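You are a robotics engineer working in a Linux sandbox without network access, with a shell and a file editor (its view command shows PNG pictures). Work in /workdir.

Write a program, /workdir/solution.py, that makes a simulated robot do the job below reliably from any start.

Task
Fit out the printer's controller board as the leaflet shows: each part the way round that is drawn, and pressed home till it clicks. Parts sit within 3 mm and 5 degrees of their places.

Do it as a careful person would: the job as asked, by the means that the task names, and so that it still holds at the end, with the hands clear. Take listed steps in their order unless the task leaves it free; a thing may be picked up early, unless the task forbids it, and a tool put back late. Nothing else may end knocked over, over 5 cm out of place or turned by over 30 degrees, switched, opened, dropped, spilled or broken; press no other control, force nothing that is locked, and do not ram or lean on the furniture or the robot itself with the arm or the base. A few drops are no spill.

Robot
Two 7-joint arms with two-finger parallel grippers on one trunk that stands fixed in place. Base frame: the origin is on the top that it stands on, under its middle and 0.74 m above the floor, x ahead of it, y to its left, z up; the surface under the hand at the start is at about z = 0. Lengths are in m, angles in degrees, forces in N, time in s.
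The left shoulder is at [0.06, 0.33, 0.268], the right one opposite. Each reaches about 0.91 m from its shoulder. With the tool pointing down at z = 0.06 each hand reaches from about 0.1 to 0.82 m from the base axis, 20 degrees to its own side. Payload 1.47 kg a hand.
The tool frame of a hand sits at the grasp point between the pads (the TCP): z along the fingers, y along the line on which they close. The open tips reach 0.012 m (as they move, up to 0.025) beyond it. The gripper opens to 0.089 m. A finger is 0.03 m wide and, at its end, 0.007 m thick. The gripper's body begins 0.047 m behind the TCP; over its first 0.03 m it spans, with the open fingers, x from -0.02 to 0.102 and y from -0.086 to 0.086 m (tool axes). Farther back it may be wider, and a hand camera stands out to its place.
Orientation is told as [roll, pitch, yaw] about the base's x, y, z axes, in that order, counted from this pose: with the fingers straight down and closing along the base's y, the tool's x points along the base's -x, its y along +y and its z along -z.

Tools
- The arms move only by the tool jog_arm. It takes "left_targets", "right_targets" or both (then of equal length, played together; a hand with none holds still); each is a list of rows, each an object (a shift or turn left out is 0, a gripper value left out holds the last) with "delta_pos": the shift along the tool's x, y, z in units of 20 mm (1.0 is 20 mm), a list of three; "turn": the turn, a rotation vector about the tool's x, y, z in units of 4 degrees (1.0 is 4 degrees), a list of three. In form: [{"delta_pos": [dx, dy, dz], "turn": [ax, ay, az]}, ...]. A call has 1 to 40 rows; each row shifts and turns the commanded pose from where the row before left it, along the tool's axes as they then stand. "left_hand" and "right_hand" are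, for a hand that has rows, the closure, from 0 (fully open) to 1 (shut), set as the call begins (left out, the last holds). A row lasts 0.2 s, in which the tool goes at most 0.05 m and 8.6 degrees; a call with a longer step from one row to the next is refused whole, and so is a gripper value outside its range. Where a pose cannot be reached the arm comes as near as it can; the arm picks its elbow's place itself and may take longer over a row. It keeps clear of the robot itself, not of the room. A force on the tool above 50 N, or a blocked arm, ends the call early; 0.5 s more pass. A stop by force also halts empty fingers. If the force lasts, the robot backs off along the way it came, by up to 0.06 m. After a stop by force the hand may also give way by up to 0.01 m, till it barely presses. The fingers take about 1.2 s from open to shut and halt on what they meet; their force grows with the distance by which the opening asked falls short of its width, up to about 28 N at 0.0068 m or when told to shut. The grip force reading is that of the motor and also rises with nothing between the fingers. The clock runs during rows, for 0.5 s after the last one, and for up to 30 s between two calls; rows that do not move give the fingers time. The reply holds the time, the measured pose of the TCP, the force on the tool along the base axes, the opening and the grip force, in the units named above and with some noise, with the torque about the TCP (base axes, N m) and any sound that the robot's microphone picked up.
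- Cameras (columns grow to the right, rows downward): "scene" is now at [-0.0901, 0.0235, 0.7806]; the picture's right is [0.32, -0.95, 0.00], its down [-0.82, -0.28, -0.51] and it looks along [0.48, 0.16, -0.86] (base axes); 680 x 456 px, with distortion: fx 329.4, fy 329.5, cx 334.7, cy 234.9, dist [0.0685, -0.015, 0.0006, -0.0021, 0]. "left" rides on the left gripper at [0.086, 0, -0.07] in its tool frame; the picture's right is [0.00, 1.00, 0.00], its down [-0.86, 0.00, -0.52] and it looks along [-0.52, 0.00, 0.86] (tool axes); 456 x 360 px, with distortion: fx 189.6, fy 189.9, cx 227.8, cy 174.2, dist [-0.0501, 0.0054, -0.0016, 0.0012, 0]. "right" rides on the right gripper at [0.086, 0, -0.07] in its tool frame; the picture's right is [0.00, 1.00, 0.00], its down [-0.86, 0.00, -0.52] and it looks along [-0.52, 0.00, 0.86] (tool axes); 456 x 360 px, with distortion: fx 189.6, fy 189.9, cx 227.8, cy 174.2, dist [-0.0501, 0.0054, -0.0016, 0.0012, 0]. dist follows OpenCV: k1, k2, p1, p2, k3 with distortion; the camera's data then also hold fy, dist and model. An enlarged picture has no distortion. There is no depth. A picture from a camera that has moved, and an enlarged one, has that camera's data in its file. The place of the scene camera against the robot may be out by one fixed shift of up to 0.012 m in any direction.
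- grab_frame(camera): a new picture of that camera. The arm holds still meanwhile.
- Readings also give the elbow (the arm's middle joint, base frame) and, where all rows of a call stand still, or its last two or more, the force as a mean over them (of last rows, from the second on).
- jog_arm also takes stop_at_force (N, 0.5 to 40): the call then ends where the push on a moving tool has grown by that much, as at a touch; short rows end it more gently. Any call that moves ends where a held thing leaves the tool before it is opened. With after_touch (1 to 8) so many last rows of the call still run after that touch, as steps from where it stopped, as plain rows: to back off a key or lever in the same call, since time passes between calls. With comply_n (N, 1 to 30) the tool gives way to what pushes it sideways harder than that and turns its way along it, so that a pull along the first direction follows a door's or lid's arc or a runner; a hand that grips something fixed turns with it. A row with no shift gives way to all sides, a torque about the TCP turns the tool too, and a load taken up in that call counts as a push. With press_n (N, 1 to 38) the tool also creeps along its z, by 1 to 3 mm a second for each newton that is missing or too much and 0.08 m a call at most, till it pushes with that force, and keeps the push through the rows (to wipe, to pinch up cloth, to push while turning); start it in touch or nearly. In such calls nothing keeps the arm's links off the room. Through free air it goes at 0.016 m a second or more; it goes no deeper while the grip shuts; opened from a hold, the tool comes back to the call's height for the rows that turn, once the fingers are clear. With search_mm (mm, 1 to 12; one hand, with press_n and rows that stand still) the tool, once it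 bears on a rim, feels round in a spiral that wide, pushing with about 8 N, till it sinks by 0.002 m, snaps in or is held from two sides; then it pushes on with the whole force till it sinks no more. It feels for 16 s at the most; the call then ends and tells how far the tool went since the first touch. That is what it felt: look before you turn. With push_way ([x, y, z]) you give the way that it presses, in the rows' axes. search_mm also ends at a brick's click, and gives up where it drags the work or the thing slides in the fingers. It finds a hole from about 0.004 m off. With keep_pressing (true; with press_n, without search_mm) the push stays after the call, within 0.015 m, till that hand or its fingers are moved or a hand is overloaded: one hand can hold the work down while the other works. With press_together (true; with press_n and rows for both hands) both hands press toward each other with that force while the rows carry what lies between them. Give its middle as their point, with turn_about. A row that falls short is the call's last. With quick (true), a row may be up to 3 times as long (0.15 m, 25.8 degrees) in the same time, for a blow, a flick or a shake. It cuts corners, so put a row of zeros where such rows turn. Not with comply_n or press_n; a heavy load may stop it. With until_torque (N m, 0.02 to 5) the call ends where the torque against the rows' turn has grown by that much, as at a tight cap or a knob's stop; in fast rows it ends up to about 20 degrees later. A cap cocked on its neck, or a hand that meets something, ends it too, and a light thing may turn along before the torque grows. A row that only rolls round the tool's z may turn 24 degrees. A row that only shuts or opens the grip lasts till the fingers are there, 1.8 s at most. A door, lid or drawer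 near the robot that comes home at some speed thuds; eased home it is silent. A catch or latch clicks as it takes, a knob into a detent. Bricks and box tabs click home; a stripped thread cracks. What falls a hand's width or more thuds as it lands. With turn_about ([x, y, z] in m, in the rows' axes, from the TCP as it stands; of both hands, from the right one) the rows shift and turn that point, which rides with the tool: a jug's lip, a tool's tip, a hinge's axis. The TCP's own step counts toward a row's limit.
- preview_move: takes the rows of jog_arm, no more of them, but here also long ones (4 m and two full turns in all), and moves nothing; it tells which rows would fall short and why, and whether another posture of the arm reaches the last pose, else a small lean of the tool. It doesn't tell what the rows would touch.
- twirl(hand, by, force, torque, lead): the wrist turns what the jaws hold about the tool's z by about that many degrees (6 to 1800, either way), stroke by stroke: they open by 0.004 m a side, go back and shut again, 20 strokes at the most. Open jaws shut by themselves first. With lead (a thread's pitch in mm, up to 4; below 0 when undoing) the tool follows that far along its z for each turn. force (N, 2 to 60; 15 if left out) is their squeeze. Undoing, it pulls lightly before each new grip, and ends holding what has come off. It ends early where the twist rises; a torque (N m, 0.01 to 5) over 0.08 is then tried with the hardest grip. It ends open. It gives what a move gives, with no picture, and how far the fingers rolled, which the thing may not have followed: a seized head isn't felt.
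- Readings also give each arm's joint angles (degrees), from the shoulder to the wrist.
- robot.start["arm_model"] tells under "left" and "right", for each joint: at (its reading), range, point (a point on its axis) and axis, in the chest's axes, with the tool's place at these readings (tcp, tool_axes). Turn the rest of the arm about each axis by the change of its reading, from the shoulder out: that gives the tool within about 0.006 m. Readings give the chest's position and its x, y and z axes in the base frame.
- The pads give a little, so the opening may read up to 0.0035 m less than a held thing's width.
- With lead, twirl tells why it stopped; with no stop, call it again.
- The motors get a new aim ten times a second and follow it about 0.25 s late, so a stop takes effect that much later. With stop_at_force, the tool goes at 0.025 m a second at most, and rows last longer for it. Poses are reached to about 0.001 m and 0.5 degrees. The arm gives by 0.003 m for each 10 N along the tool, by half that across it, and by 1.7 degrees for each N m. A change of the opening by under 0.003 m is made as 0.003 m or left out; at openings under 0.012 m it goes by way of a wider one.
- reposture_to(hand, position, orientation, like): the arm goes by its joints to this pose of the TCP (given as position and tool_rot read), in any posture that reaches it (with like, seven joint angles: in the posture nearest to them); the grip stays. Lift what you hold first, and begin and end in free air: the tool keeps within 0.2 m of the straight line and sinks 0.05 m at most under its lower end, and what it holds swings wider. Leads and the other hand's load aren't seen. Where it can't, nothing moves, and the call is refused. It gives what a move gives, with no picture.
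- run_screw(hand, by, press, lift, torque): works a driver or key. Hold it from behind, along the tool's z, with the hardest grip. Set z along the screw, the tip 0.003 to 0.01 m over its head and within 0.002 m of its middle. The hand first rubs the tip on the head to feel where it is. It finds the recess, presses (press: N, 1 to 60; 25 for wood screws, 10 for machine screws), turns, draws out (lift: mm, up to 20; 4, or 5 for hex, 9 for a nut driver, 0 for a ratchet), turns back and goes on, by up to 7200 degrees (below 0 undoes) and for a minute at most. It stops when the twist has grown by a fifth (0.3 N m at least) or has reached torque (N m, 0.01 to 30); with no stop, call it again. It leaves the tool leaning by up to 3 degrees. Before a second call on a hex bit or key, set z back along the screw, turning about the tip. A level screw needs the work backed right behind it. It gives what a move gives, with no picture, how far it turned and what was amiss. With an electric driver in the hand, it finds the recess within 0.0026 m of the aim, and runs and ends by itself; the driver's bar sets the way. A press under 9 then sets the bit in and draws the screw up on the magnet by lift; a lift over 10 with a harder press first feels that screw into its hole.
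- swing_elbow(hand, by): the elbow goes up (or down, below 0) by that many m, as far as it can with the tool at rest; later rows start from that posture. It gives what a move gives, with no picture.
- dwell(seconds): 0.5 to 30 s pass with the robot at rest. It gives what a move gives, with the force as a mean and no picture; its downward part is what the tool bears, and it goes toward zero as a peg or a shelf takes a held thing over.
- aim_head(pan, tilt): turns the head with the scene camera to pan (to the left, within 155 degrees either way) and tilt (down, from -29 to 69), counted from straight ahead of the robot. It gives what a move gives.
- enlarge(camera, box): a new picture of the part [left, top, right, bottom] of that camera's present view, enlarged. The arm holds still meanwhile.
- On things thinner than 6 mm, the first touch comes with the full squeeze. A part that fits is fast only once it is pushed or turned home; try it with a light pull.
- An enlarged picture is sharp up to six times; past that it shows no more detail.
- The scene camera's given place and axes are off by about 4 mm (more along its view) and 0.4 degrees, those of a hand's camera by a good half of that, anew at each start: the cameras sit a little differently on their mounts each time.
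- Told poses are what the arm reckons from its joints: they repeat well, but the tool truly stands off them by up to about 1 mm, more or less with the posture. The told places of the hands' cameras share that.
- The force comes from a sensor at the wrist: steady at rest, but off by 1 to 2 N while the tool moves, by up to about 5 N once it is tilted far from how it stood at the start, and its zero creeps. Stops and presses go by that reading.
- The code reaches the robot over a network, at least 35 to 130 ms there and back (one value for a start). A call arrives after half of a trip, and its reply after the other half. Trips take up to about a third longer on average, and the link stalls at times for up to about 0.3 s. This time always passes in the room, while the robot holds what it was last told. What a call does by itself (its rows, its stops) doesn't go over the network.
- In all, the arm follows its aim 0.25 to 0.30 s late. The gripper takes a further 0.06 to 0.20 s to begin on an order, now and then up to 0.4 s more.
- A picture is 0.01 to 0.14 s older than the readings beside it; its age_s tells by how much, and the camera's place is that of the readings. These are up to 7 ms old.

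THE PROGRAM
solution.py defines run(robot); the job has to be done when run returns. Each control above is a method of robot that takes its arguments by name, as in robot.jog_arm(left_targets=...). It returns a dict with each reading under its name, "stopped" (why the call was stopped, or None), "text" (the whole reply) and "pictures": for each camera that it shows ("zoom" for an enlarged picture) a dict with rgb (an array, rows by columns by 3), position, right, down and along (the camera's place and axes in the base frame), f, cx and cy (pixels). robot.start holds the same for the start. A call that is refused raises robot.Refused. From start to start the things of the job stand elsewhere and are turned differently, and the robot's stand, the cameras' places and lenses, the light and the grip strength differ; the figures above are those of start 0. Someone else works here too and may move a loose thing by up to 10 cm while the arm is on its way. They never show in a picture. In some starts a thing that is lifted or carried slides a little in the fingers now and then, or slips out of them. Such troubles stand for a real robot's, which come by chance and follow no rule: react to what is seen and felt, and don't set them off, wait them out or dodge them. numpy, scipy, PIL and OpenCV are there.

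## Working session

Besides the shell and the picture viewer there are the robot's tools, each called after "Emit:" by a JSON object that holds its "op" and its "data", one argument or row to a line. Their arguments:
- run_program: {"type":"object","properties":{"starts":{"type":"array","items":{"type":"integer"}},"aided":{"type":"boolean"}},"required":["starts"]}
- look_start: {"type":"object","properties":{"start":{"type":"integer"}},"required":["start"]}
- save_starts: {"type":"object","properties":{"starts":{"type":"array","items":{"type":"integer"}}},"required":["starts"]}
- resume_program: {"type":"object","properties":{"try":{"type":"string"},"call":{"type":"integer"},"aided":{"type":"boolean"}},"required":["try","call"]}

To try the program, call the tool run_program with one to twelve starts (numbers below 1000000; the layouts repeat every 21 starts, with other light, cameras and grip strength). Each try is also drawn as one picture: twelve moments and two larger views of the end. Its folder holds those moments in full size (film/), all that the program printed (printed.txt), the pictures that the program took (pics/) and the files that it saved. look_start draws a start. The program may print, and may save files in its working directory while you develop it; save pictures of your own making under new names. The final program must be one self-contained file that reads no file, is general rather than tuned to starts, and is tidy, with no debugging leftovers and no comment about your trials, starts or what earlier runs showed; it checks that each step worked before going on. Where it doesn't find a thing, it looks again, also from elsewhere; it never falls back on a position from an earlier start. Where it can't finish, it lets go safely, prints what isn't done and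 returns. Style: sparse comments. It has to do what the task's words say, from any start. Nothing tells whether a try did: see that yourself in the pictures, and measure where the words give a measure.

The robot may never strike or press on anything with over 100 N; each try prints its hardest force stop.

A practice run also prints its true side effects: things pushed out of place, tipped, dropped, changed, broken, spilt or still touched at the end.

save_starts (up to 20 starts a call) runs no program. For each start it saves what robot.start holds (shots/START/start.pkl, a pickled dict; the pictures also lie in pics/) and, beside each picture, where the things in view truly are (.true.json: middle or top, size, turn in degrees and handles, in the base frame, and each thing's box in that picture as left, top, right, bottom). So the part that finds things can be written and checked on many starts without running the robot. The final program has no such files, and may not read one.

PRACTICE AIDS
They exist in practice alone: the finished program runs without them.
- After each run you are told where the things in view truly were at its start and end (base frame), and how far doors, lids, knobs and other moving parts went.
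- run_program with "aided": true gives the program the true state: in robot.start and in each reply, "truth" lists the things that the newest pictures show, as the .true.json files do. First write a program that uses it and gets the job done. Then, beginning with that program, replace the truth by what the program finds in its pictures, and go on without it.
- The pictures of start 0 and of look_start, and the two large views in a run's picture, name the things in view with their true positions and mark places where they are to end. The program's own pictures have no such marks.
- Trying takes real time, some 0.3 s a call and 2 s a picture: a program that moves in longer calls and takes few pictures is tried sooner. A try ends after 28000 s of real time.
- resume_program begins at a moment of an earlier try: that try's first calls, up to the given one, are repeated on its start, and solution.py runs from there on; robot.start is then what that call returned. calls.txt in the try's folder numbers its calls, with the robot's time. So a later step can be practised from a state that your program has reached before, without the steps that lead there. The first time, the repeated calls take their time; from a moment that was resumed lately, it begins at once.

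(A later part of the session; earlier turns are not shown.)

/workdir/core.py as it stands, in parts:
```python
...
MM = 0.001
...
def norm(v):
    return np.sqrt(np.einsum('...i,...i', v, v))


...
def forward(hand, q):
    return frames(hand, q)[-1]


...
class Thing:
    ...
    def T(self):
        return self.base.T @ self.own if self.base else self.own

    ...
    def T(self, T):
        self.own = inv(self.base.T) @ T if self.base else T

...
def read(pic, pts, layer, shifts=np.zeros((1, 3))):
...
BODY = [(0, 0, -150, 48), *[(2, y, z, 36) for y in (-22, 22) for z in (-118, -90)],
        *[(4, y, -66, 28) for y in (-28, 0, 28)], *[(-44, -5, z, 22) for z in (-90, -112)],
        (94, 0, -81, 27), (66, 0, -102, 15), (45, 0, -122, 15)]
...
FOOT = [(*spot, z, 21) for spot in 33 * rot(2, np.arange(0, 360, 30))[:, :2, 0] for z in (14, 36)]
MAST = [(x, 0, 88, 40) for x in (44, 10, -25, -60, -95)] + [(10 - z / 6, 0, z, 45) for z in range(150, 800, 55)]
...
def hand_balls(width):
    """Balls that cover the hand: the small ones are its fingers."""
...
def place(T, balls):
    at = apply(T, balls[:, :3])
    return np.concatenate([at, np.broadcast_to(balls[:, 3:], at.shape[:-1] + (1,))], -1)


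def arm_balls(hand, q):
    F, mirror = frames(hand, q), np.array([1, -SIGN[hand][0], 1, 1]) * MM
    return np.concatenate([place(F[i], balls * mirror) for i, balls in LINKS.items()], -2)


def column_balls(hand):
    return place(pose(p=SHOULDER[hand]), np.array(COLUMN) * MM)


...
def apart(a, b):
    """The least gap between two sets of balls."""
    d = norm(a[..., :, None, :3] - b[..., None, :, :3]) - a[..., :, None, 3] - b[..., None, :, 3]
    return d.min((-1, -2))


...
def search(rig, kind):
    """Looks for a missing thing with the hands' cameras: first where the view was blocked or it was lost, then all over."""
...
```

View /workdir/tmp/a.jpg

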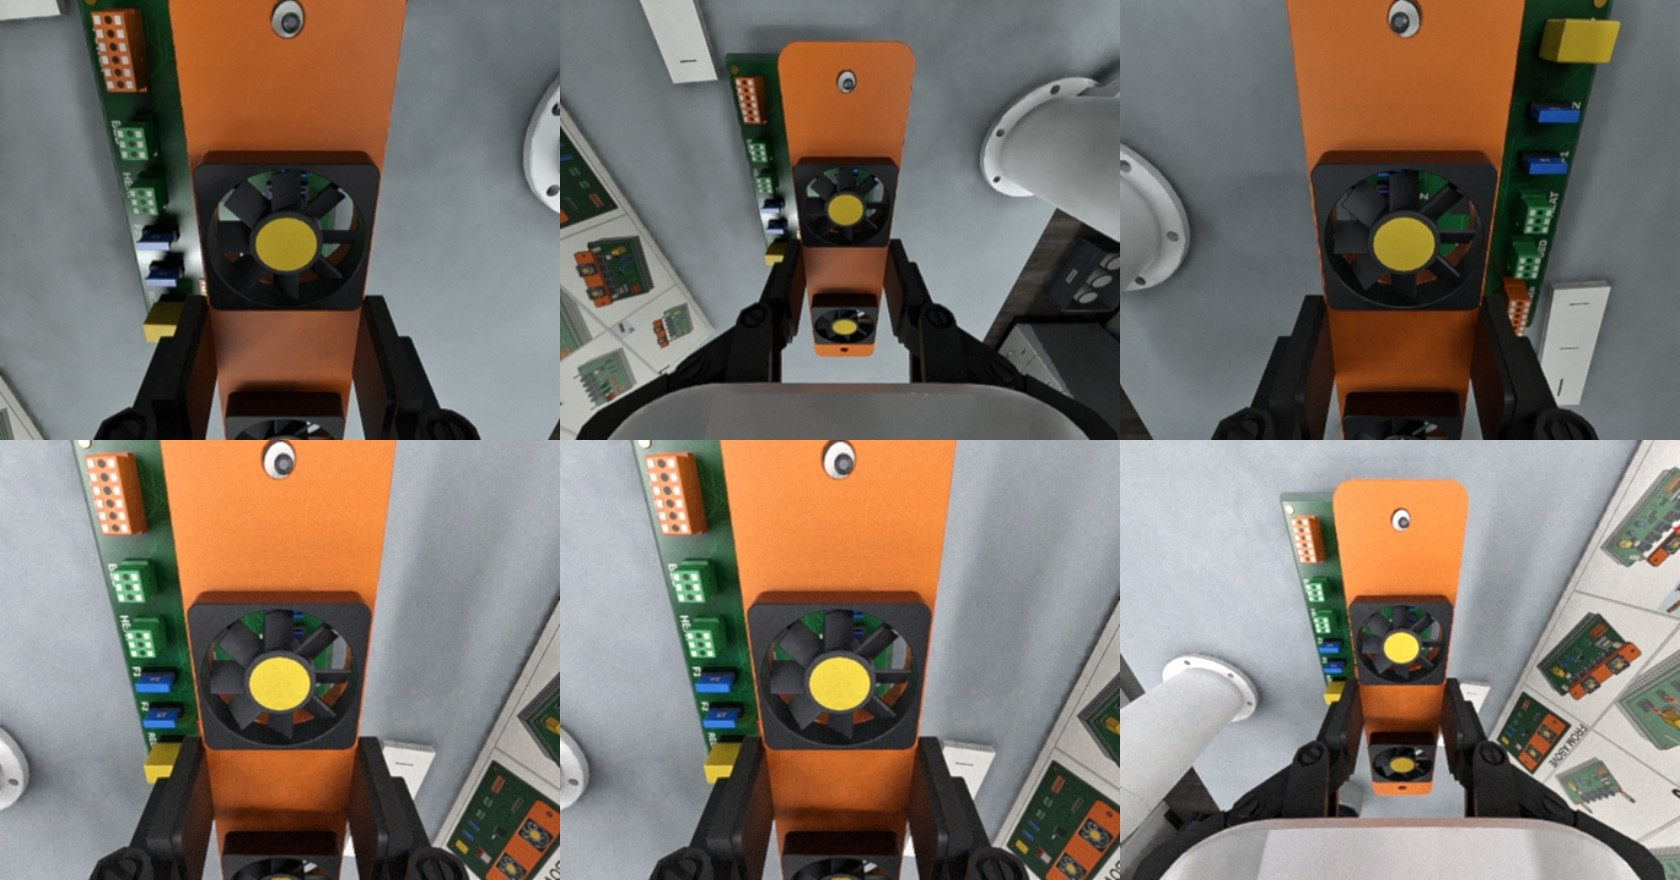

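```bash
cd /workdir && cat src/b_kin.py; cat lg.py; for a in "0 200 212" "15 122 147" "16 255 264" "18 240 250"; do set -- $a; echo "--- $1"; python lg.py 023_start$1 $2 $3 3 | cut -c1-200; done
```

```text
# ---------------------------------------------------------------- arm kinematics

HANDS = ('left', 'right')
SHOULDER = {'left': np.array([0.06, 0.33, 0.268]), 'right': np.array([0.06, -0.33, 0.268])}
SIGN = {'left': np.array([-1, 1, -1, 1, -1, 1, -1]), 'right': np.ones(7)}
LOW = np.array([-175, -116, -175, -3, -175, -95, -175.0])
HIGH = np.array([175, 118, 175, 181, 175, 178, 175.0])
UPPER, FORE, WRIST = np.array([[0.0525, 0, 0.293], [-0.0775, 0, 0.3425], [-0.076, 0, 0.097]])
TOOL, OPEN = 0.1498, 0.0887
DOWN = np.diag([-1.0, 1.0, -1.0])


def frames(hand, q):
    """Axes and origins of the seven links and of the tool, for one or many postures."""
    q = np.asarray(q, float) * SIGN[hand]
    R, p = np.eye(3), np.broadcast_to(SHOULDER[hand], q.shape[:-1] + (3,))
    out = []
    for i, step in enumerate((None, None, None, UPPER, FORE, None, WRIST)):
        if step is not None:
            p = p + R @ step
        R = R @ rot(1 if i % 2 else 2, q[..., i])
        out.append(pose(R, p))
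    return out + [pose(R @ rot(2, 180), p + R[..., 2] * TOOL)]


def forward(hand, q):
    return frames(hand, q)[-1]


def jacobian(hand, F):
    """The tool's shift and turn for each joint's turn, given the frames."""
    axes = np.stack([f[..., :3, 1 if i % 2 else 2] * SIGN[hand][i] for i, f in enumerate(F[:7])], -1)
    levers = F[7][..., :3, 3:] - np.stack([f[..., :3, 3] for f in F[:7]], -1)
    return np.concatenate([np.cross(axes, levers, axis=-2), axes], -2)


def postures(hand, T, rolls=np.arange(-168, 169, 4.0), margin=6):
    """All joint solutions for the tool pose T, one family for each angle of the last joint."""
    q7 = np.repeat(rolls, 2) * SIGN[hand][6]
    R6 = T[:3, :3] @ rot(2, 180 - q7)
    d = T[:3, 3] - T[:3, 2] * TOOL - R6 @ WRIST - SHOULDER[hand]
    a, b = norm(UPPER), norm(FORE)
    bend = (norm(d) ** 2 - a * a - b * b) / (2 * a * b)
    q4 = np.degrees(np.arccos(np.clip(bend, -1, 1)) + np.arctan2(UPPER[0], UPPER[2]) - np.arctan2(FORE[0], FORE[2]))
    E = rot(1, q4)
    v, d = unit(UPPER + E @ FORE), unit(d)
    dl = np.einsum('nji,nj->ni', R6, d)
    c = (v * E[:, :, 2]).sum(1) / np.hypot(dl[:, 0], dl[:, 2] + 1e-12)
    q6 = np.degrees(np.arctan2(-dl[:, 0], dl[:, 2]) + np.tile([1, -1], len(rolls)) * np.arccos(np.clip(c, -1, 1)))
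    R5 = R6 @ rot(1, -q6)
    n, m = unit(np.cross(d, R5[:, :, 2])), unit(np.cross(v, E[:, :, 2]))
    R3 = np.stack([d, n, np.cross(d, n)], 2) @ np.stack([v, m, np.cross(v, m)], 1)
    spin = np.swapaxes(R3 @ E, 1, 2) @ R5
    q1, q3, q5 = np.degrees([np.arctan2(R3[:, 1, 2], R3[:, 0, 2]), np.arctan2(R3[:, 2, 1], -R3[:, 2, 0]),
                             np.arctan2(spin[:, 1, 0], spin[:, 0, 0])])
    q2 = np.degrees(np.arccos(np.clip(R3[:, 2, 2], -1, 1)))
    q = np.stack([q1, q2, q3, q4, q5, q6, q7], 1)[(np.abs(bend) < 0.99) & (np.abs(c) < 1)]
    q = np.concatenate([q, q * [1, -1, 1, 1, 1, 1, 1] + [180, 0, 180, 0, 0, 0, 0]]) * SIGN[hand]
    q = (q - (LOW + HIGH) / 2 + 180) % 360 - 180 + (LOW + HIGH) / 2
    return q[((q > LOW + margin) & (q < HIGH - margin)).all(1)]


def follow(hand, q, path):
    """The postures along tool poses, by the least joint motion from q; None if it can't follow."""
    out = []
    for T in path:
        for _ in range(8):
            F = frames(hand, q)
            err = np.r_[T[:3, 3] - F[7][:3, 3], Rotation.from_matrix(T[:3, :3] @ F[7][:3, :3].T).as_rotvec()]
            if norm(err) < 3e-4:
                break
            J = jacobian(hand, F)
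            q = q + np.degrees(J.T @ np.linalg.solve(J @ J.T + 1e-5 * np.eye(6), err))
        else:
            return None
        if (q < LOW + 2).any() or (q > HIGH - 2).any():
            return None
        out.append(q)
    return np.array(out)
import sys,re
run=sys.argv[1]; a=int(sys.argv[2]) if len(sys.argv)>2 else 0; b=int(sys.argv[3]) if len(sys.argv)>3 else 10**9; v=int(sys.argv[4]) if len(sys.argv)>4 else 0
import glob
out=[];last=None
for l in open(glob.glob(f'runs/{run}*/log.txt')[0] if '/' not in run else run):
    m=re.match(r'\s*(\. )?(\d+)s c(\d+) (.*)',l)
    if not m: out.append(l.rstrip()); continue
    sub,t,c,txt=m.groups(); c=int(c)
    if not a<=c<=b: continue
    w=txt.split()[0]
    if w in('rep','find','sweep','mount') and v<3: continue
    if v<2 and w=='!' and ('changed by as much' in txt): continue
    if v<2 and w=='!' and 'heard' in txt: txt='HEARD '+txt.split("'heard': ")[1]
    if v<1 and sub and w in('fit','held','again','aim','meet','push','!','touch'): continue
    txt=txt.replace('np.float64','').replace('-0.0 ','0 ').replace(' 0.0 ',' 0 ')
    out.append(f'c{c} {txt[:150]}')
print('\n'.join(out))
--- 0
c201 fit driver 0.90 [0.2 0.6 0 0 0 -0.0]
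c201 meet [-1.2 -0.2 0.8 0 0.1 -0.2]
c203 shut left driver 13.10 for 13.00 F [27.8] [0.7 0.9 0.0] [-0.6 0.2 0 0 -0.2 0.1]
c206 held driver stayed 1.28 0.72 slid 0.13 [-6.9 0.2 -4.3 0.1 -21.5 0.1]
c206 fit driver 0.90 [0.0 0 0.2 -0.2 -0.1 0.3]
c207 rep l [5.3 3.9 -17.5 133.7 50.8 69.1 42.2] off 5.45 [457.3 256.0 149.9]
c208 rep l [-22.1 -13.6 2.1 144.1 -56.1 7.4 60.1] off 1.87 [544.2 468.3 254.0]
c208 refused l [-20.2 -13.5 0.5 143.9 -56.5 8.2 60.5] [-54.8 -31.2 27.1 154.6 -163.0 -54.7 77.9]
c210 rep l [-54.8 -31.2 27.1 154.6 -163.0 -54.7 77.9] off 85.43 [217.5 370.1 159.6]
c210 TROUBLE the arm took another posture
c211 refused l [-1.5 -23.4 -17.6 154.7 -77.6 -5.3 41.3] [79.7 20.7 -95.7 135.6 -113.1 -49.0 41.1]
--- 15
c124 ! jog_arm stopped in row 12 (right hand): the force on the tool changed by as much as was asked; the commanded pose now  {}
c124 proud driver 1.72 True [-0.1 -0.4 -1.7 0 0.3 -0.1]
c125 push 15 [0.2 -0.3 15.3] -0.40 0
c126 ! jog_arm None {'heard': 'snap'}
c126 push 23 [-0.6 0.7 22.5] -1.50 1
c126 pressed driver 0.22 1
c128 ! jog_arm None {'right hand out of reach, approached as far as the arm can': 'row 3 (row 3: the arm is stretched; short by 0.02 m and 0 degrees)'}
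c128 resync [-1.0 0.1 39.7 0 0.2 0.0]
c129 ! jog_arm None {'right hand out of reach, approached as far as the arm can': 'row 1 (row 1: the arm is stretched; short by 0.01 m and 0 degrees)'}
c129 resync [-1.5 0 31.0 0.1 0.3 0.0]
c130 ! jog_arm None {'right hand out of reach, approached as far as the arm can': 'row 1 (row 1: the arm is stretched; short by 0.009 m and 0 degrees)'}
c130 resync [-3.2 0.5 24.0 0 0.2 0.0]
c130 TROUBLE a pose is out of reach
c131 ! jog_arm None {'right hand out of reach, approached as far as the arm can': 'row 1 (row 1: the arm is stretched; short by 0.011 m and 0 degrees)'}
c131 resync [-2.4 0.6 70.1 0 0.0 -0.1]
c132 ! jog_arm None {'right hand out of reach, approached as far as the arm can': 'row 1 (row 1: the arm is stretched; short by 0.019 m and 0 degrees)'}
c132 resync [-2.7 0.6 66.3 0.1 0.1 0.0]
c133 ! jog_arm None {'right hand out of reach, approached as far as the arm can': 'row 1 (row 1: the arm is stretched; short by 0.017 m and 0 degrees)'}
c133 resync [-4.2 1.1 61.4 0 0.0 -0.1]
c133 while withdrawing a pose is out of reach
c133 == driver 2 real 699
c133 way driver [537.9 437.8 7.6] left open 32.40 20.40 tilt 0.00
c134 rep r [38.6 27.6 -0.1 31.1 0.1 120.2 12.1] off 2.55 [463.0 -9.1 502.1]
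c135 rep r [20.0 -12.0 0 40.0 0 150.0 12.1] off 0.70 [217.3 -272.8 660.3]
c136 rep l [4.4 -1.7 -1.3 81.5 0.3 99.2 -79.6] off 5.43 [506.5 305.1 453.7]
c137 rep l [-11.8 8.3 -2.2 123.6 0.4 48.1 -39.4] off 2.16 [522.9 444.9 132.8]
c138 again driver [1.82, 1.81] 1.00 [-0.9 -2.5 1.7 1.3 0 -0.1]
c140 fit driver 1.00 [0.2 -0.3 1.3 0 0.0 -0.1]
c142 shut left driver 20.50 for 20.40 F [28.0] [-0.1 0.1 0.5] [0.2 -0.1 0.4 0 0.1 0.0]
c144 held driver stayed 1.90 1.00 slid 1.86 [-1.3 0.1 1.5 0 -1.1 0.1]
c144 fit driver 0.95 [0 0 0 0.1 0.1 0.0]
c145 rep l [24.1 -0.7 -32.6 127.2 34.0 57.8 -80.2] off 33.69 [513.3 302.4 190.9]
c145 TROUBLE the arm took another posture
c147 rep l [-46.8 27.2 61.1 135.5 67.8 45.7 -124.0] off 0.92 [452.4 61.4 128.0]
--- 16
c255 shut right driver 14.00 for 13.90 F [27.3] [0.5 0.2 1.4] [-0.4 0.2 0 0.2 0 0.1]
c258 held driver stayed 0.81 0.85 slid 0.87 [-2.0 -0.1 2.5 -0.1 1.3 0.0]
c258 fit driver 0.90 [0.1 -0.1 -0.1 0.6 0.1 0.2]
c259 rep l [20.0 -12.0 0 40.0 0 150.0 -104.4] off 1.90 [217.3 272.8 660.3]
c259 refused r [-41.9 -24.1 68.0 139.8 80.4 68.8 164.3] [61.9 35.7 1.1 78.5 -0.6 65.1 100.0]
c262 rep r [61.9 35.7 1.1 78.5 -0.6 65.1 100.0] off 121.33 [351.4 236.4 159.7]
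c262 TROUBLE the arm took another posture
c262 refused r [-59.4 -11.3 95.1 112.1 56.2 76.1 130.4] [-11.5 15.3 66.9 94.8 14.8 72.6 122.2]
c264 rep r [-11.5 15.3 66.9 94.8 14.8 72.6 122.2] off 48.28 [342.1 131.2 346.8]
c264 TROUBLE the arm took another posture
c264 refused r [-59.8 -10.2 98.0 98.9 44.7 82.7 114.3] [14.0 15.5 30.7 88.2 34.9 75.7 100.2]
--- 18
c240 shut right driver 20.30 for 20.40 F [27.9] [0.3 1.2 0.3] [-0.3 -0.2 -0.2 -0.1 -0.1 -0.0]
c242 held driver stayed 1.79 1.00 slid 1.81 [0.1 0 0.2 -0.1 -2.2 0.5]
c242 fit driver 1.00 [0.1 -0.2 -0.1 -0.1 0.1 -0.7]
c243 rep r [138.7 14.6 -100.7 133.6 24.5 91.2 22.4] off 2.84 [213.1 -112.9 157.7]
c243 refused r [136.1 17.4 -98.6 133.2 26.2 92.6 20.4] [62.2 2.4 -15.9 122.5 72.1 60.6 -91.1]
c248 rep r [62.2 2.4 -15.9 122.5 72.1 60.6 -91.1] off 44.19 [291.5 157.3 273.3]
c248 TROUBLE the arm took another posture
c249 rep r [29.5 -10.8 15.1 144.7 38.3 21.9 -88.0] off 0.41 [389.8 5.7 190.1]
c250 held driver stayed 1.75 1.00 slid 1.71 [-1.4 0 1.6 0.1 -0.4 0.1]
c250 fit driver 0.98 [0.0 0 0.0 0 0.1 -0.2]
```

```bash
cd /workdir && cat runs/023_start*/calls.txt | grep -i refus | cut -c1-400 | sed -E 's/^[0-9]+ +//' | awk '{print substr($0, length($0)-160)}' | sort | uniq -c | sort -rn | head -20; sed -n 755,765p runs/023_start17/calls.txt | cut -c1-300
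```

```text
755 1075.8 s jog_arm
756 1077.7 s jog_arm
757 1079.6 s jog_arm
758 1079.7 s enlarge
759 1083.1 s reposture_to
760 1087.7 s jog_arm
761 1091.7 s jog_arm
762 1095.9 s jog_arm
763 1099.1 s jog_arm
764 1102.3 s jog_arm
765 1105.5 s jog_arm
```

```bash
cd /workdir && grep -h -i "refus" runs/*/log.txt runs/*/printed.txt 2>/dev/null | grep -v " refused [lr] " | sed -E 's/^ *[0-9]+s c[0-9]+ //' | cut -c1-330 | sort | uniq -c | sort -rn | head -14; echo; grep -h " refused [lr] " runs/02[23]*/log.txt | wc -l;  grep -h " rep [lr] " runs/02[23]*/log.txt | wc -l
```

```text
     59 TROUBLE reposture_to was refused: it found no way there; nothing moved
      5 GIVEUP reposture_to was refused: it found no way there; nothing moved

40
1657
```

```bash
cd /workdir && cat > tmp/r1.py <<'E'
from dv import *
import re
def arr(s): return np.array([float(x) for x in s.split()])
rows=[]
for f in sorted(glob.glob('runs/02[234]*/log.txt')):
    L=open(f).read().split('\n'); cur={}; load=False
    for i,l in enumerate(L):
        m=re.search(r'c(\d+) refused ([lr]) \[(.*?)\] \[(.*?)\]',l)
        if m:
            h={'l':'left','r':'right'}[m[2]]; a,b=arr(m[3]),arr(m[4])
            qs=np.linspace(a,b,41); T=forward(h,qs); hb=place(T,hand_balls(0.02)[:len(BODY)]); links=arm_balls(h,qs)
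            col=column_balls(h); mast=np.array(FOOT+MAST)*MM
            P=T[:,:3,3]
            nxt=next((x for x in L[i+1:i+4] if ' rep ' in x),'')
            off=re.search(r'off ([\d.]+)',nxt)
            print(f[5:-8],m[1],h[0],a.astype(int),b.astype(int),'z %.0f %.0f %.0f'%(P[0,2]*1e3,P[:,2].min()*1e3,P[-1,2]*1e3),'dev %.0f'%(norm(P-np.linspace(P[0],P[-1],41)).max()*1e3),
              'hand-own %.0f'%(apart(hb,links[:,:13]).min()*1e3),'hand-col %.0f'%(apart(hb,col).min()*1e3),'mast %.0f'%(min(apart(hb,mast).min(),apart(links,mast).min())*1e3),'tz %.2f'%T[:,2,2].max(), off and off[1])
E
python tmp/r1.py | cut -c1-210
```

```text
023_start0 208 l [-20 -13   0 143 -56   8  60] [ -54  -31   27  154 -163  -54   77] z 254 159 160 dev 117 hand-own 11 hand-col 50 mast 146 tz -0.61 85.43
023_start0 211 l [ -1 -23 -17 154 -77  -5  41] [  79   20  -95  135 -113  -49   41] z 253 152 169 dev 53 hand-own 113 hand-col 246 mast 176 tz -0.64 52.00
023_start0 312 l [-21 -40  33 160 -68  -5  39] [-110  -48   55  152 -138  -66   32] z 265 154 156 dev 82 hand-own 19 hand-col 84 mast 80 tz -0.53 24.49
023_start0 508 r [ 62  14 -28 124  73  49  76] [68 60 -4 36  3 83 36] z 149 149 160 dev 48 hand-own 168 hand-col 371 mast 132 tz -0.70 14.91
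023_start1 231 l [28 30  8 94 37 14  3] [ 33   5  22 130  95 -12 -39] z 220 189 189 dev 40 hand-own 162 hand-col 334 mast 178 tz -0.65 22.29
023_start1 235 l [ 32   4  22 136  73 -12 -17] [ 41 -17  35 159 143 -32 -72] z 188 124 124 dev 19 hand-own 84 hand-col 96 mast 66 tz -0.72 11.50
023_start16 259 r [-41 -24  68 139  80  68 164] [ 61  35   1  78   0  65 100] z 198 160 160 dev 115 hand-own 179 hand-col 277 mast 149 tz -0.67 121.33
023_start16 262 r [-59 -11  95 112  56  76 130] [-11  15  66  94  14  72 122] z 294 294 346 dev 38 hand-own 174 hand-col 338 mast 184 tz -0.74 48.28
023_start16 264 r [-59 -10  98  98  44  82 114] [ 14  15  30  88  34  75 100] z 360 360 360 dev 73 hand-own 168 hand-col 390 mast 176 tz -0.72 37.72
023_start16 364 r [ 38  -4   9 134 -66  18  17] [  -1  -37   16  167 -129  -32  109] z 234 137 137 dev 58 hand-own 39 hand-col 81 mast 176 tz -0.65 9.97
023_start16 642 l [135 -47 -42 164 144 -59 -81] [   9  -16   10  157   89   45 -128] z 128 127 158 dev 109 hand-own 28 hand-col 23 mast 99 tz -0.59 101.39
023_start16 646 l [110 -67 -30 163 115 -53 -99] [  54  -28   -9  149   91   14 -105] z 234 234 303 dev 51 hand-own 101 hand-col 120 mast 178 tz -0.44 56.17
023_start16 649 l [ 110  -55  -42  152   83  -34 -104] [  16  -21   -7  163   56   56 -116] z 323 133 133 dev 83 hand-own 136 hand-col 162 mast 176 tz -0.39 92.40
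023_start16 651 l [ 108  -59  -47  147   97  -29 -146] [  14  -12   -1  158   97   56 -160] z 307 173 173 dev 75 hand-own 142 hand-col 212 mast 176 tz -0.35 88.15
023_start16 712 r [ 35 -12  27 134 -90   5 -36] [  20  -42   35  161 -144  -33  -18] z 298 138 138 dev 44 hand-own 33 hand-col 54 mast 49 tz -0.53 13.05
023_start16 930 l [  19  -12    0   40    0  149 -118] [ 24 -17  -7  70  39  99 -64] z 660 660 700 dev 19 hand-own 55 hand-col 452 mast 176 tz -0.68 9.09
023_start16 961 l [  23  -12   -1   40    0  149 -108] [  26  -17   -8   70   39   99 -102] z 660 660 699 dev 19 hand-own 53 hand-col 452 mast 177 tz -0.68 0.53
023_start16 981 l [  76   31 -119  140 -106  -22  -17] [ 64  17 -73 131 -71  30 -52] z 216 186 186 dev 33 hand-own 151 hand-col 269 mast 176 tz -0.56 61.28
023_start16 987 l [  60   67  -98  119 -106  -30    7] [ 55  41 -73 124 -79 -12  42] z 191 122 122 dev 18 hand-own 141 hand-col 344 mast 160 tz -0.56 13.42
023_start16 990 l [ 57  55 -82 120 -84 -25  56] [ 50  15 -48 128 -51   5  77] z 122 117 163 dev 26 hand-own 148 hand-col 372 mast 168 tz -0.68 3.99
023_start16 1026 l [ 54 -26 -30 146  98   4   6] [107 -50 -60 148 133 -69  42] z 277 160 160 dev 43 hand-own 57 hand-col 57 mast 192 tz -0.51 19.56
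023_start17 364 r [ 20 -11   0  39   0 150  79] [  0 -27  10  97  45  84  77] z 661 599 599 dev 25 hand-own 53 hand-col 453 mast 176 tz -0.68 19.08
023_start17 759 l [-25 -17  33 145 -80   4  47] [ -52  -50   57  146 -137  -73   20] z 231 183 184 dev 89 hand-own 42 hand-col 111 mast 47 tz -0.62 95.56
023_start17 761 l [ 43 -33 -21 162 -51  11 -35] [   6  -31   14  152 -102  -24    5] z 228 228 276 dev 52 hand-own 149 hand-col 224 mast 176 tz -0.53 47.12
023_start17 765 l [ 54 -38 -23 163 -66   2 -39] [ 98 -39 -44 159  49 -40 -42] z 276 276 322 dev 106 hand-own 126 hand-col 224 mast 191 tz -0.23 86.48
023_start17 767 l [ 68 -34 -35 159 -37 -21 -14] [ 94 -38 -45 151  53 -44  59] z 384 374 374 dev 68 hand-own 121 hand-col 281 mast 203 tz -0.09 12.95
023_start17 771 l [ 81 -32 -37 153  47 -37  69] [120 -42 -55 144 143 -67 132] z 375 183 184 dev 78 hand-own 81 hand-col 111 mast 165 tz -0.28 18.96
023_start17 832 l [114 -28 -55 142  95 -12 -48] [103  -8 -61 148  50  59 -56] z 242 134 134 dev 66 hand-own 163 hand-col 216 mast 138 tz -0.58 11.12
023_start18 243 r [136  17 -98 133  26  92  20] [ 62   2 -15 122  72  60 -91] z 158 143 273 dev 62 hand-own 158 hand-col 196 mast 168 tz -0.51 44.19
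023_start18 330 l [-13 -20   4 144   6  29  51] [-61 -26  30 160 -81 -20  63] z 247 195 195 dev 82 hand-own 151 hand-col 209 mast 163 tz -0.63 26.36
023_start18 334 l [-38 -25  12 166 -55 -11  37] [-100  -51   58  150 -135  -69   53] z 195 161 161 dev 98 hand-own 37 hand-col 104 mast 110 tz -0.61 68.04
023_start5 404 l [  20  -11    0   39    0  150 -118] [ 60 -19 -14  79  50  82 -95] z 660 660 738 dev 47 hand-own 54 hand-col 453 mast 176 tz -0.42 29.23
023_start5 417 l [140 -32 -40 158 152 -51 -52] [ 71  -8 -23 144 110  12  -4] z 128 125 171 dev 53 hand-own 50 hand-col 47 mast 47 tz -0.65 14.18
023_start5 733 l [115  20 -78 128  25  50 160] [ 59  11 -42 112  50  84  13] z 128 127 237 dev 35 hand-own 167 hand-col 270 mast 153 tz -0.69 6.70
023_start5 877 r [64 21  5 97  2 61 26] [70 24  4 95 -2 60 11] z 179 160 160 dev 0 hand-own 183 hand-col 457 mast 147 tz -1.00 3.81
023_start5 928 l [ -20  -15  -18   61   30   99 -116] [  26  -27  -29   90   67   41 -114] z 727 727 828 dev 41 hand-own 150 hand-col 541 mast 176 tz 0.20 30.52
023_start5 945 l [ 105  -38  -47  147  149  -65 -127] [108  -4 -33 133  74  -6 -83] z 187 186 269 dev 118 hand-own 76 hand-col 90 mast 116 tz -0.60 0.28
023_start5 949 l [108  -4 -32 133  74  -7 -83] [ 99  10 -38 126  28  33 -50] z 270 144 144 dev 39 hand-own 168 hand-col 356 mast 116 tz -0.62 0.78
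023_start5 996 r [ 31  13   6 115  38  63 117] [69 25  5 94 -2 61 11] z 164 154 160 dev 13 hand-own 182 hand-col 330 mast 150 tz -0.81 22.38
023_start7 504 r [  81   89 -154  147   29  118  -82] [101  29 -86  86   3 139 -86] z 295 295 397 dev 41 hand-own 76 hand-col 130 mast 6 tz -0.58 27.39
024_start16 41 l [  91  -61  -48  167  -45   70 -100] [ 38  25   0 158 -36 -68 -20] z 127 126 129 dev 73 hand-own 78 hand-col 88 mast 132 tz -0.42 63.37
```

```bash
cd /workdir && for a in "9 170 184" "16 912 936" "9 345 356" "5 583 591" "17 620 627"; do set -- $a; echo "--- $1"; python lg.py 023_start$1 $2 $3 3 | cut -c1-230; done; grep -h "blocked" runs/023*/log.txt | cut -c1-300
```

```text
--- 9
c172 fit driver 0.49 [0.1 0.1 -0.2 0.1 0.1 1.9]
c174 shut left driver 15.30 for 13.90 F [27.7] [0.1 -0.4 0.2] [-0.6 0 0.4 -0.2 0 0.2]
c176 held driver stayed 0.19 1.00 slid 0.72 [-4.0 0 4.5 0 -40.9 -0.2]
c176 fit driver 0.81 [0.0 0 0 -0.4 0.8 0.5]
c176 lay driver [295.0 -10.0 0.0]
c177 rep l [19.3 21.7 29.3 105.2 5.4 79.3 -72.9] off 0.26 [331.2 -24.2 149.1]
c178 rep l [13.7 38.0 27.7 90.8 8.9 88.0 -142.7] off 1.40 [383.5 -11.6 115.7]
c179 held driver stayed 0.77 1.00 slid 0.95 [-1.8 0 0.7 0 -24.8 -0.1]
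c179 fit driver 0.65 [-0.1 0 0.1 0 -0.3 0.1]
c180 ! jog_arm stopped in row 5 (left hand): the arm was blocked; the commanded pose is now the measured one {'the left wrist leant on something, up to 28 
c180 TROUBLE stopped in row 5 (left hand): the arm was blocked; the commanded pose is now the measured one
c181 lay driver [283.5 5.0 10.2]
c182 rep l [31.9 30.3 11.0 83.2 16.2 93.7 -50.2] off 1.85 [382.0 -56.9 194.5]
c183 rep l [45.2 13.2 -5.5 115.8 17.7 69.7 30.6] off 3.98 [353.7 7.2 134.5]
c184 held driver stayed 0.83 0.99 slid 0.94 [-2.3 -0.1 1.2 -0.1 -16.5 0.3]
c184 fit driver 0.67 [0.0 0 0.0 -0.1 0 -0.1]
--- 16
c912 push 15 [0.5 -0.5 15.0] -0.60 0
c913 ! jog_arm None {'heard': 'snap'}
c913 push 23 [0.3 1.2 18.8] -3.80 1
c913 pressed fuse -1.01 1
c916 FITTED fuse [('blue fuse', [0.292, 0.287, 0.053], -127.0, 1)] [291.0 287.0 53.7] -126.66
c916 == fuse 1 real 3537
c916 way fuse [199.6 340.2 2.1] right open 30.50 18.50 tilt 0.00
c917 rep l [20.0 -12.0 0 40.0 0 150.0 -118.4] off 0.70 [217.3 272.8 660.3]
c918 rep r [78.8 46.5 -0.7 65.1 0.5 68.4 8.0] off 1.20 [195.1 327.9 130.9]
c919 again fuse [1.46, 1.46] 1.00 [0.0 -0.2 0.2 -0.5 0 -0.0]
c920 ! jog_arm stopped in row 4 (right hand): the arm was blocked (arm near the robot's body); the commanded pose is now the  {}
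c920 TROUBLE stopped in row 4 (right hand): the arm was blocked (arm near the robot's body); the commanded pose is now the measured one
c921 way fuse [199.6 340.4 2.2] right open 30.50 18.50 tilt 0.00
c922 rep r [79.5 46.6 -1.9 65.0 1.5 68.5 8.1] off 1.29 [195.0 328.1 130.9]
c923 again fuse [1.46] 1.00 [0.2 -0.1 0.1 0.2 0 0.0]
c924 ! jog_arm None {'right hand out of reach, approached as far as the arm can': "row 1 (row 1: the arm would meet the robot's body; short by 0.013 m and 
c924 resync [0.1 0.3 -82.5 0 0.2 0.1]
c925 ! jog_arm None {'right hand out of reach, approached as far as the arm can': "row 1 (row 1: the arm would meet the robot's body; short by 0.021 m and 
c925 resync [-0.1 0.3 -81.8 0 0.1 0.1]
c926 ! jog_arm None {'right hand out of reach, approached as far as the arm can': "row 1 (row 1: the arm would meet the robot's body; short by 0.021 m and 
c926 resync [0 0.4 -81.9 0 0.1 0.1]
c926 TROUBLE a pose is out of reach
c927 way fuse [199.4 340.6 2.4] left open 31.10 19.10 tilt 0.00
c928 rep r [24.7 13.5 14.2 41.6 -7.3 107.9 2.3] off 1.42 [481.3 -60.3 589.0]
c929 rep r [-29.1 -17.8 28.4 26.5 -14.5 137.4 -4.0] off 0.47 [206.4 -320.1 750.2]
c930 rep r [-70.0 -12.0 0 40.0 0 150.0 8.7] off 3.90 [117.2 -487.3 660.3]
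c930 refused l [19.2 -12.0 0.6 40.1 0 149.9 -118.5] [24.3 -17.5 -7.1 70.4 39.7 99.6 -64.5]
c934 rep l [24.3 -17.5 -7.1 70.4 39.7 99.6 -64.5] off 9.09 [334.5 88.1 700.3]
c935 rep l [29.4 -23.0 -14.7 100.6 79.5 49.4 -10.6] off 242.76 [493.4 114.4 735.4]
c935 TROUBLE the arm took another posture
c936 ! jog_arm None {'right hand out of reach, approached as far as the arm can': 'row 1 (row 1: the arm is stretched; short by 0.013 m and 0 degrees)'}
c936 resync [0.8 0 73.0 0.1 0.1 -0.0]
--- 9
c345 held radio stayed 0.38 0.77 slid 0.55 [4.4 0.1 -5.4 0 39.7 0.0]
c345 fit radio 0.54 [0.0 0.1 0 -0.2 -0.1 0.0]
c345 lay radio [281.5 3.5 0.0]
c346 rep r [67.6 19.7 16.4 115.8 -36.1 77.1 -32.0] off 0.74 [225.6 59.6 110.5]
c347 held radio stayed 0.48 0.94 slid 0.70 [2.6 0 -5.3 0 9.0 0.1]
c347 fit radio 0.62 [0.0 0 0.1 0.3 0.3 -0.0]
c349 ! jog_arm stopped in row 6 (right hand): the force on the tool changed by as much as was asked; the commanded pose now l {}
c351 ! jog_arm None {'right hand out of reach, approached as far as the arm can': 'row 5 (row 5: the arm would meet the other arm; short by 0.015 m and 0 d
c351 resync [0.7 -0.1 14.5 0 0.0 0.0]
c352 ! jog_arm None {'right hand out of reach, approached as far as the arm can': 'row 1 (row 1: the arm would meet the other arm; short by 0.014 m and 0 d
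c352 resync [0 0.2 14.1 0 0.0 0.0]
c353 ! jog_arm None {'right hand out of reach, approached as far as the arm can': 'row 1 (row 1: the arm would meet the other arm; short by 0.014 m and 0 d
c353 resync [0.0 0.2 14.2 0 0.0 0.0]
c353 TROUBLE a pose is out of reach
c353 way radio [280.1 5.2 11.4] left open 26.90 14.90 tilt 0.07
c354 rep r [45.5 8.1 8.1 75.7 -20.9 117.0 -26.5] off 5.25 [377.4 -58.8 422.6]
c355 rep r [20.0 -12.0 0 40.0 0 150.0 -26.5] off 1.90 [217.3 -272.8 660.3]
c356 rep l [40.8 -9.7 -2.7 90.1 -0.6 98.7 88.6] off 6.99 [382.9 82.0 453.9]
--- 5
c583 lay narrow terminal [332.2 -17.8 6.8]
c584 rep r [70.4 37.8 -15.9 71.3 17.7 85.2 112.8] off 1.85 [324.5 198.5 180.7]
c585 rep r [72.2 59.0 -47.6 61.9 31.7 109.8 164.6] off 1.97 [406.0 54.0 111.0]
c586 held narrow terminal stayed -0.01 0.91 slid 0.40 [-15.8 0 7.7 -0.1 -39.9 0.0]
c586 fit narrow terminal 0.51 [0.2 0 0 0.1 0.4 -0.1]
c587 ! jog_arm None {'right hand out of reach, approached as far as the arm can': 'row 4 (row 4: joint 7 at its end (1 is at the shoulder); short by 0.011 
c587 resync [37.8 0 -38.2 -0.2 -22.1 -0.2]
c588 ! jog_arm None {'right hand out of reach, approached as far as the arm can': 'row 1 (row 1: joint 7 at its end (1 is at the shoulder); short by 0.012 
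c588 resync [36.8 -0.5 -36.8 -0.1 -21.6 0.0]
c589 ! jog_arm None {'right hand out of reach, approached as far as the arm can': 'row 1 (row 1: joint 7 at its end (1 is at the shoulder); short by 0.012 
c589 resync [36.6 0.2 -36.0 -0.1 -21.4 0.0]
c589 TROUBLE a pose is out of reach
c590 ! jog_arm None {'right hand out of reach, approached as far as the arm can': 'row 1 (row 1: joint 7 at its end (1 is at the shoulder); short by 0.02 m
c590 resync [0.6 0.2 79.7 0.4 0 -0.3]
c591 ! jog_arm None {'right hand out of reach, approached as far as the arm can': 'row 1 (row 1: joint 7 at its end (1 is at the shoulder); short by 0.02 m
c591 resync [0.8 0.7 80.1 0.4 0.1 -0.3]
--- 17
c620 ! jog_arm stopped in row 7 (right hand): the force on the tool changed by as much as was asked; the commanded pose now l {}
c620 touch [-1.0 -0.3 0.4 0 0.1 -0.2] 0.99 0.43 [-0.3 -0.7 0.2]
c622 shut right fuse 19.20 for 19.10 F [27.7] [0.0 -0.6 -0.7] [-0.8 -0.4 -0.1 -0.1 0.2 0.2]
c623 ! jog_arm None {'right hand out of reach, approached as far as the arm can': 'row 5 (row 5: the arm would meet the other arm; short by 0.009 m and 0 d
c623 resync [-2.4 -0.9 9.0 0 0.0 0.0]
c624 ! jog_arm None {'right hand out of reach, approached as far as the arm can': 'row 1 (row 1: the arm would meet the other arm; short by 0.009 m and 0 d
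c624 resync [-2.4 -0.8 9.0 0 0.0 0.0]
c625 ! jog_arm None {'right hand out of reach, approached as far as the arm can': 'row 1 (row 1: the arm would meet the other arm; short by 0.009 m and 0 d
c625 resync [-2.4 -0.9 9.0 0 0.0 0.0]
c625 TROUBLE a pose is out of reach
c626 ! jog_arm None {'right hand out of reach, approached as far as the arm can': 'row 1 (row 1: the arm would meet the other arm; short by 0.02 m and 0 de
c626 resync [0.0 0 80.0 0 0.0 0.0]
c627 ! jog_arm None {'right hand out of reach, approached as far as the arm can': 'row 1 (row 1: the arm would meet the other arm; short by 0.02 m and 0 de
c627 resync [0.0 0 80.0 0 0.0 0.0]
    . 1387s c920 ! jog_arm stopped in row 4 (right hand): the arm was blocked (arm near the robot's body); the commanded pose is now the  {}
1387s c920 TROUBLE stopped in row 4 (right hand): the arm was blocked (arm near the robot's body); the commanded pose is now the measured one
    . 291s c180 ! jog_arm stopped in row 5 (left hand): the arm was blocked; the commanded pose is now the measured one {'the left wrist leant on something, up to 28 N': ''}
291s c180 TROUBLE stopped in row 5 (left hand): the arm was blocked; the commanded pose is now the measured one
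```

```bash
cd /workdir && for a in "1 828 845" "5 900 925" "7 496 506" "17 712 724"; do set -- $a; echo "--- $1"; python lg.py 023_start$1 $2 $3 3 | cut -c1-200; done
```

```text
--- 1
c828 again relay [0.54, 0.54] 1.00 [-1.3 0.4 -0.4 0 0.4 -0.0]
c828 TROUBLE the relay is not where it was
c828 search relay [-208.1 182.9 0.0] 36
c829 rep l [126.0 -17.1 17.6 135.7 5.8 60.8 20.0] off 2.73 [-251.5 111.0 216.1]
c836 find relay 0.89 [-134.8 192.1 11.2] 1 False
c836 find relay 0.72 [-207.3 186.8 7.3] 0 False
c836 TROUBLE no clear way to park
c836 way relay [-134.8 192.1 11.2] right open 27.30 15.30 tilt 0.00
c837 rep l [104.5 -23.6 42.8 102.2 -23.9 97.6 -1.7] off 2.42 [-204.2 81.7 466.8]
c838 rep l [55.4 -35.4 22.1 40.4 43.2 157.6 -14.5] off 1.26 [-147.6 329.6 644.2]
c839 rep l [-6.6 -23.7 11.3 40.4 21.1 153.4 2.7] off 2.25 [116.8 229.2 674.3]
c840 rep l [-70.0 -12.0 0 40.0 0 150.0 19.2] off 2.90 [117.2 487.3 660.3]
c841 rep r [32.2 9.3 63.0 102.3 -47.2 119.2 -70.8] off 4.51 [231.5 9.2 356.2]
c842 rep r [57.6 22.6 56.8 93.4 -30.2 95.5 -69.7] off 0.41 [7.3 140.6 254.1]
c843 rep r [57.1 47.2 68.6 97.9 -47.0 69.0 -108.3] off 1.65 [-128.4 206.7 133.0]
c844 again relay [0.58, 0.58] 1.00 [1.4 0.7 -0.9 0 0.2 -0.0]
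--- 5
c900 ! jog_arm stopped in row 10 (right hand): the force on the tool changed by as much as was asked; the commanded pose now  {}
c900 lower True 7.50 [-0.1 -0.2 0.2]
c901 push 9 [-0.3 0.5 8.3] -0.20 0
c902 push 12 [0.4 1.2 10.6] -0.40 0
c902 lowered fuse -1.09 of 6.40 [-0.9 -0.2 0 0.1 0.1 -0.1] [0.4 1.2 10.6] 0
c905 held fuse stayed 1.25 0.92 slid 1.22 [-1.1 0.1 2.0 0.1 3.7 -0.0]
c905 fit fuse 0.75 [0.2 0.3 -0.1 1.0 -0.4 -0.0]
c905 in fuse -1.19 [0.4 -0.3 5.2 -0.3 1.1 0.0]
c910 ! jog_arm stopped in row 7 (right hand): the force on the tool changed by as much as was asked; the commanded pose now l {}
c910 proud fuse 7.38 True [0.4 0 -7.4 -0.1 0 -0.3]
c911 ! jog_arm None {'right hand out of reach, approached as far as the arm can': 'row 2 (row 2: the arm would meet the other arm; short by 0.009 m and 0 d
c911 resync [-0.1 0.1 48.6 0 0.1 0.0]
c912 ! jog_arm None {'right hand out of reach, approached as far as the arm can': 'row 1 (row 1: the arm would meet the other arm; short by 0.024 m and 0 d
c912 resync [0.0 0.1 48.8 0 0.1 0.0]
c913 ! jog_arm None {'right hand out of reach, approached as far as the arm can': 'row 1 (row 1: the arm would meet the other arm; short by 0.024 m and 0 d
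c913 resync [0.0 0.1 48.7 0 0.1 0.0]
c913 TROUBLE a pose is out of reach
c914 ! jog_arm None {'right hand out of reach, approached as far as the arm can': 'row 1 (row 1: the arm would meet the other arm; short by 0.02 m and 0 de
c914 resync [0.0 0 80.0 0 0.0 0.0]
c915 ! jog_arm None {'right hand out of reach, approached as far as the arm can': 'row 1 (row 1: the arm would meet the other arm; short by 0.02 m and 0 de
c915 resync [0.0 0 80.0 0 0.0 0.0]
c916 ! jog_arm None {'right hand out of reach, approached as far as the arm can': 'row 1 (row 1: the arm would meet the other arm; short by 0.02 m and 0 de
c916 resync [0.0 0 80.0 0 0.0 0.0]
c916 while withdrawing a pose is out of reach
c916 way fuse [223.2 225.7 58.6] right open 31.10 19.10 tilt 1.11
c917 rep r [69.2 21.2 5.2 95.2 -2.0 62.6 11.4] off 1.14 [222.6 223.1 194.7]
c918 again fuse [0.62, 0.09] 0.90 [-1.1 3.5 -0.7 0 0 1.7]
c920 fit fuse 0.28 [0.1 -0.1 0.1 0.1 0 1.0]
c920 TROUBLE the fuse is not where it was
c921 way fuse [226.9 225.1 58.0] right open 17.30 5.30 tilt 1.22
c921 TROUBLE no clear way to park
c921 way fuse [226.9 225.1 58.0] right open 17.30 5.30 tilt 1.22
c921 TROUBLE no clear way to park
c922 ! jog_arm None {'right hand out of reach, approached as far as the arm can': 'row 1 (row 1: the arm would meet the other arm; short by 0.005 m and 0 d
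c922 resync [-0.2 -0.1 65.1 0 0.1 -0.0]
c923 ! jog_arm None {'right hand out of reach, approached as far as the arm can': 'row 1 (row 1: the arm would meet the other arm; short by 0.022 m and 0 d
c923 resync [-0.2 -0.1 65.3 0 0.1 -0.0]
c924 ! jog_arm None {'right hand out of reach, approached as far as the arm can': 'row 1 (row 1: the arm would meet the other arm; short by 0.022 m and 0 d
c924 resync [-0.2 -0.1 65.2 0 0.1 -0.0]
c924 while withdrawing a pose is out of reach
c924 way fuse [226.9 225.1 58.0] left open 17.30 5.30 tilt 1.22
c925 rep r [31.5 1.1 5.1 68.2 1.3 104.5 14.2] off 11.86 [421.1 -55.8 516.1]
--- 7
c496 rep r [74.4 108.9 -146.4 159.7 39.9 125.3 -92.0] off 11.62 [204.9 -379.9 214.0]
c503 search radio [0.0 140.0 0.0] 12
c503 TROUBLE no clear way to park
c504 search radio [0.0 380.0 0.0] 9
c504 search radio [0.0 220.0 0.0] 6
c504 refused r [81.8 89.7 -154.7 147.4 29.4 118.9 -82.6] [101.6 29.7 -86.3 86.5 3.5 139.7 -86.7]
--- 17
c712 push 12 [-0.7 -1.2 11.8] -0.10 0
c712 lowered pillar -46.00 of 46.30 [0.2 -0.3 0 -0.2 -0.1 -0.2] [-0.7 -1.2 11.8] 0
c714 held pillar stayed 0.51 0.79 slid 0.41 [-2.9 -0.1 2.0 0.1 -2.3 0.0]
c714 fit pillar 0.94 [0 0 0.0 0.2 0.1 0.0]
c714 in pillar -45.96 [0.1 0 0.3 0 0.3 0.2]
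c717 FITTED pillar [('pillar', [0.169, 0.134, 0.06], 110.0, 0)] [169.8 134.0 59.3] 43.19
c717 == pillar 1 real 2755
c717 way pillar [20.2 165.1 18.0] left open 26.99 14.99 tilt 0.04
c718 rep r [41.2 -3.1 7.5 80.1 -1.2 102.3 95.1] off 4.90 [347.9 -8.4 470.3]
c719 rep r [20.0 -12.0 0 40.0 0 150.0 95.1] off 3.90 [217.3 -272.8 660.3]
c719 TROUBLE no clear way
c719 way pillar [20.2 165.1 18.0] left open 26.99 14.99 tilt 0.04
c719 TROUBLE no clear way
c719 way pillar [20.2 165.1 18.0] right open 26.99 14.99 tilt 0.04
c720 rep l [-70.0 -12.0 0 40.0 0 150.0 -18.3] off 4.40 [117.2 487.3 660.3]
c721 rep r [47.6 -6.2 8.9 72.2 3.4 115.2 91.4] off 2.13 [249.3 -8.5 526.7]
c722 rep r [71.3 -0.4 19.7 104.2 7.8 80.6 86.6] off 10.56 [20.9 128.7 305.0]
c723 rep r [72.6 10.7 23.0 117.7 -5.2 52.6 83.3] off 1.88 [20.3 165.1 153.3]
c724 again pillar [0.89, 0.89] 1.00 [-0.6 3.7 0.3 0 0.0 -0.1]
```

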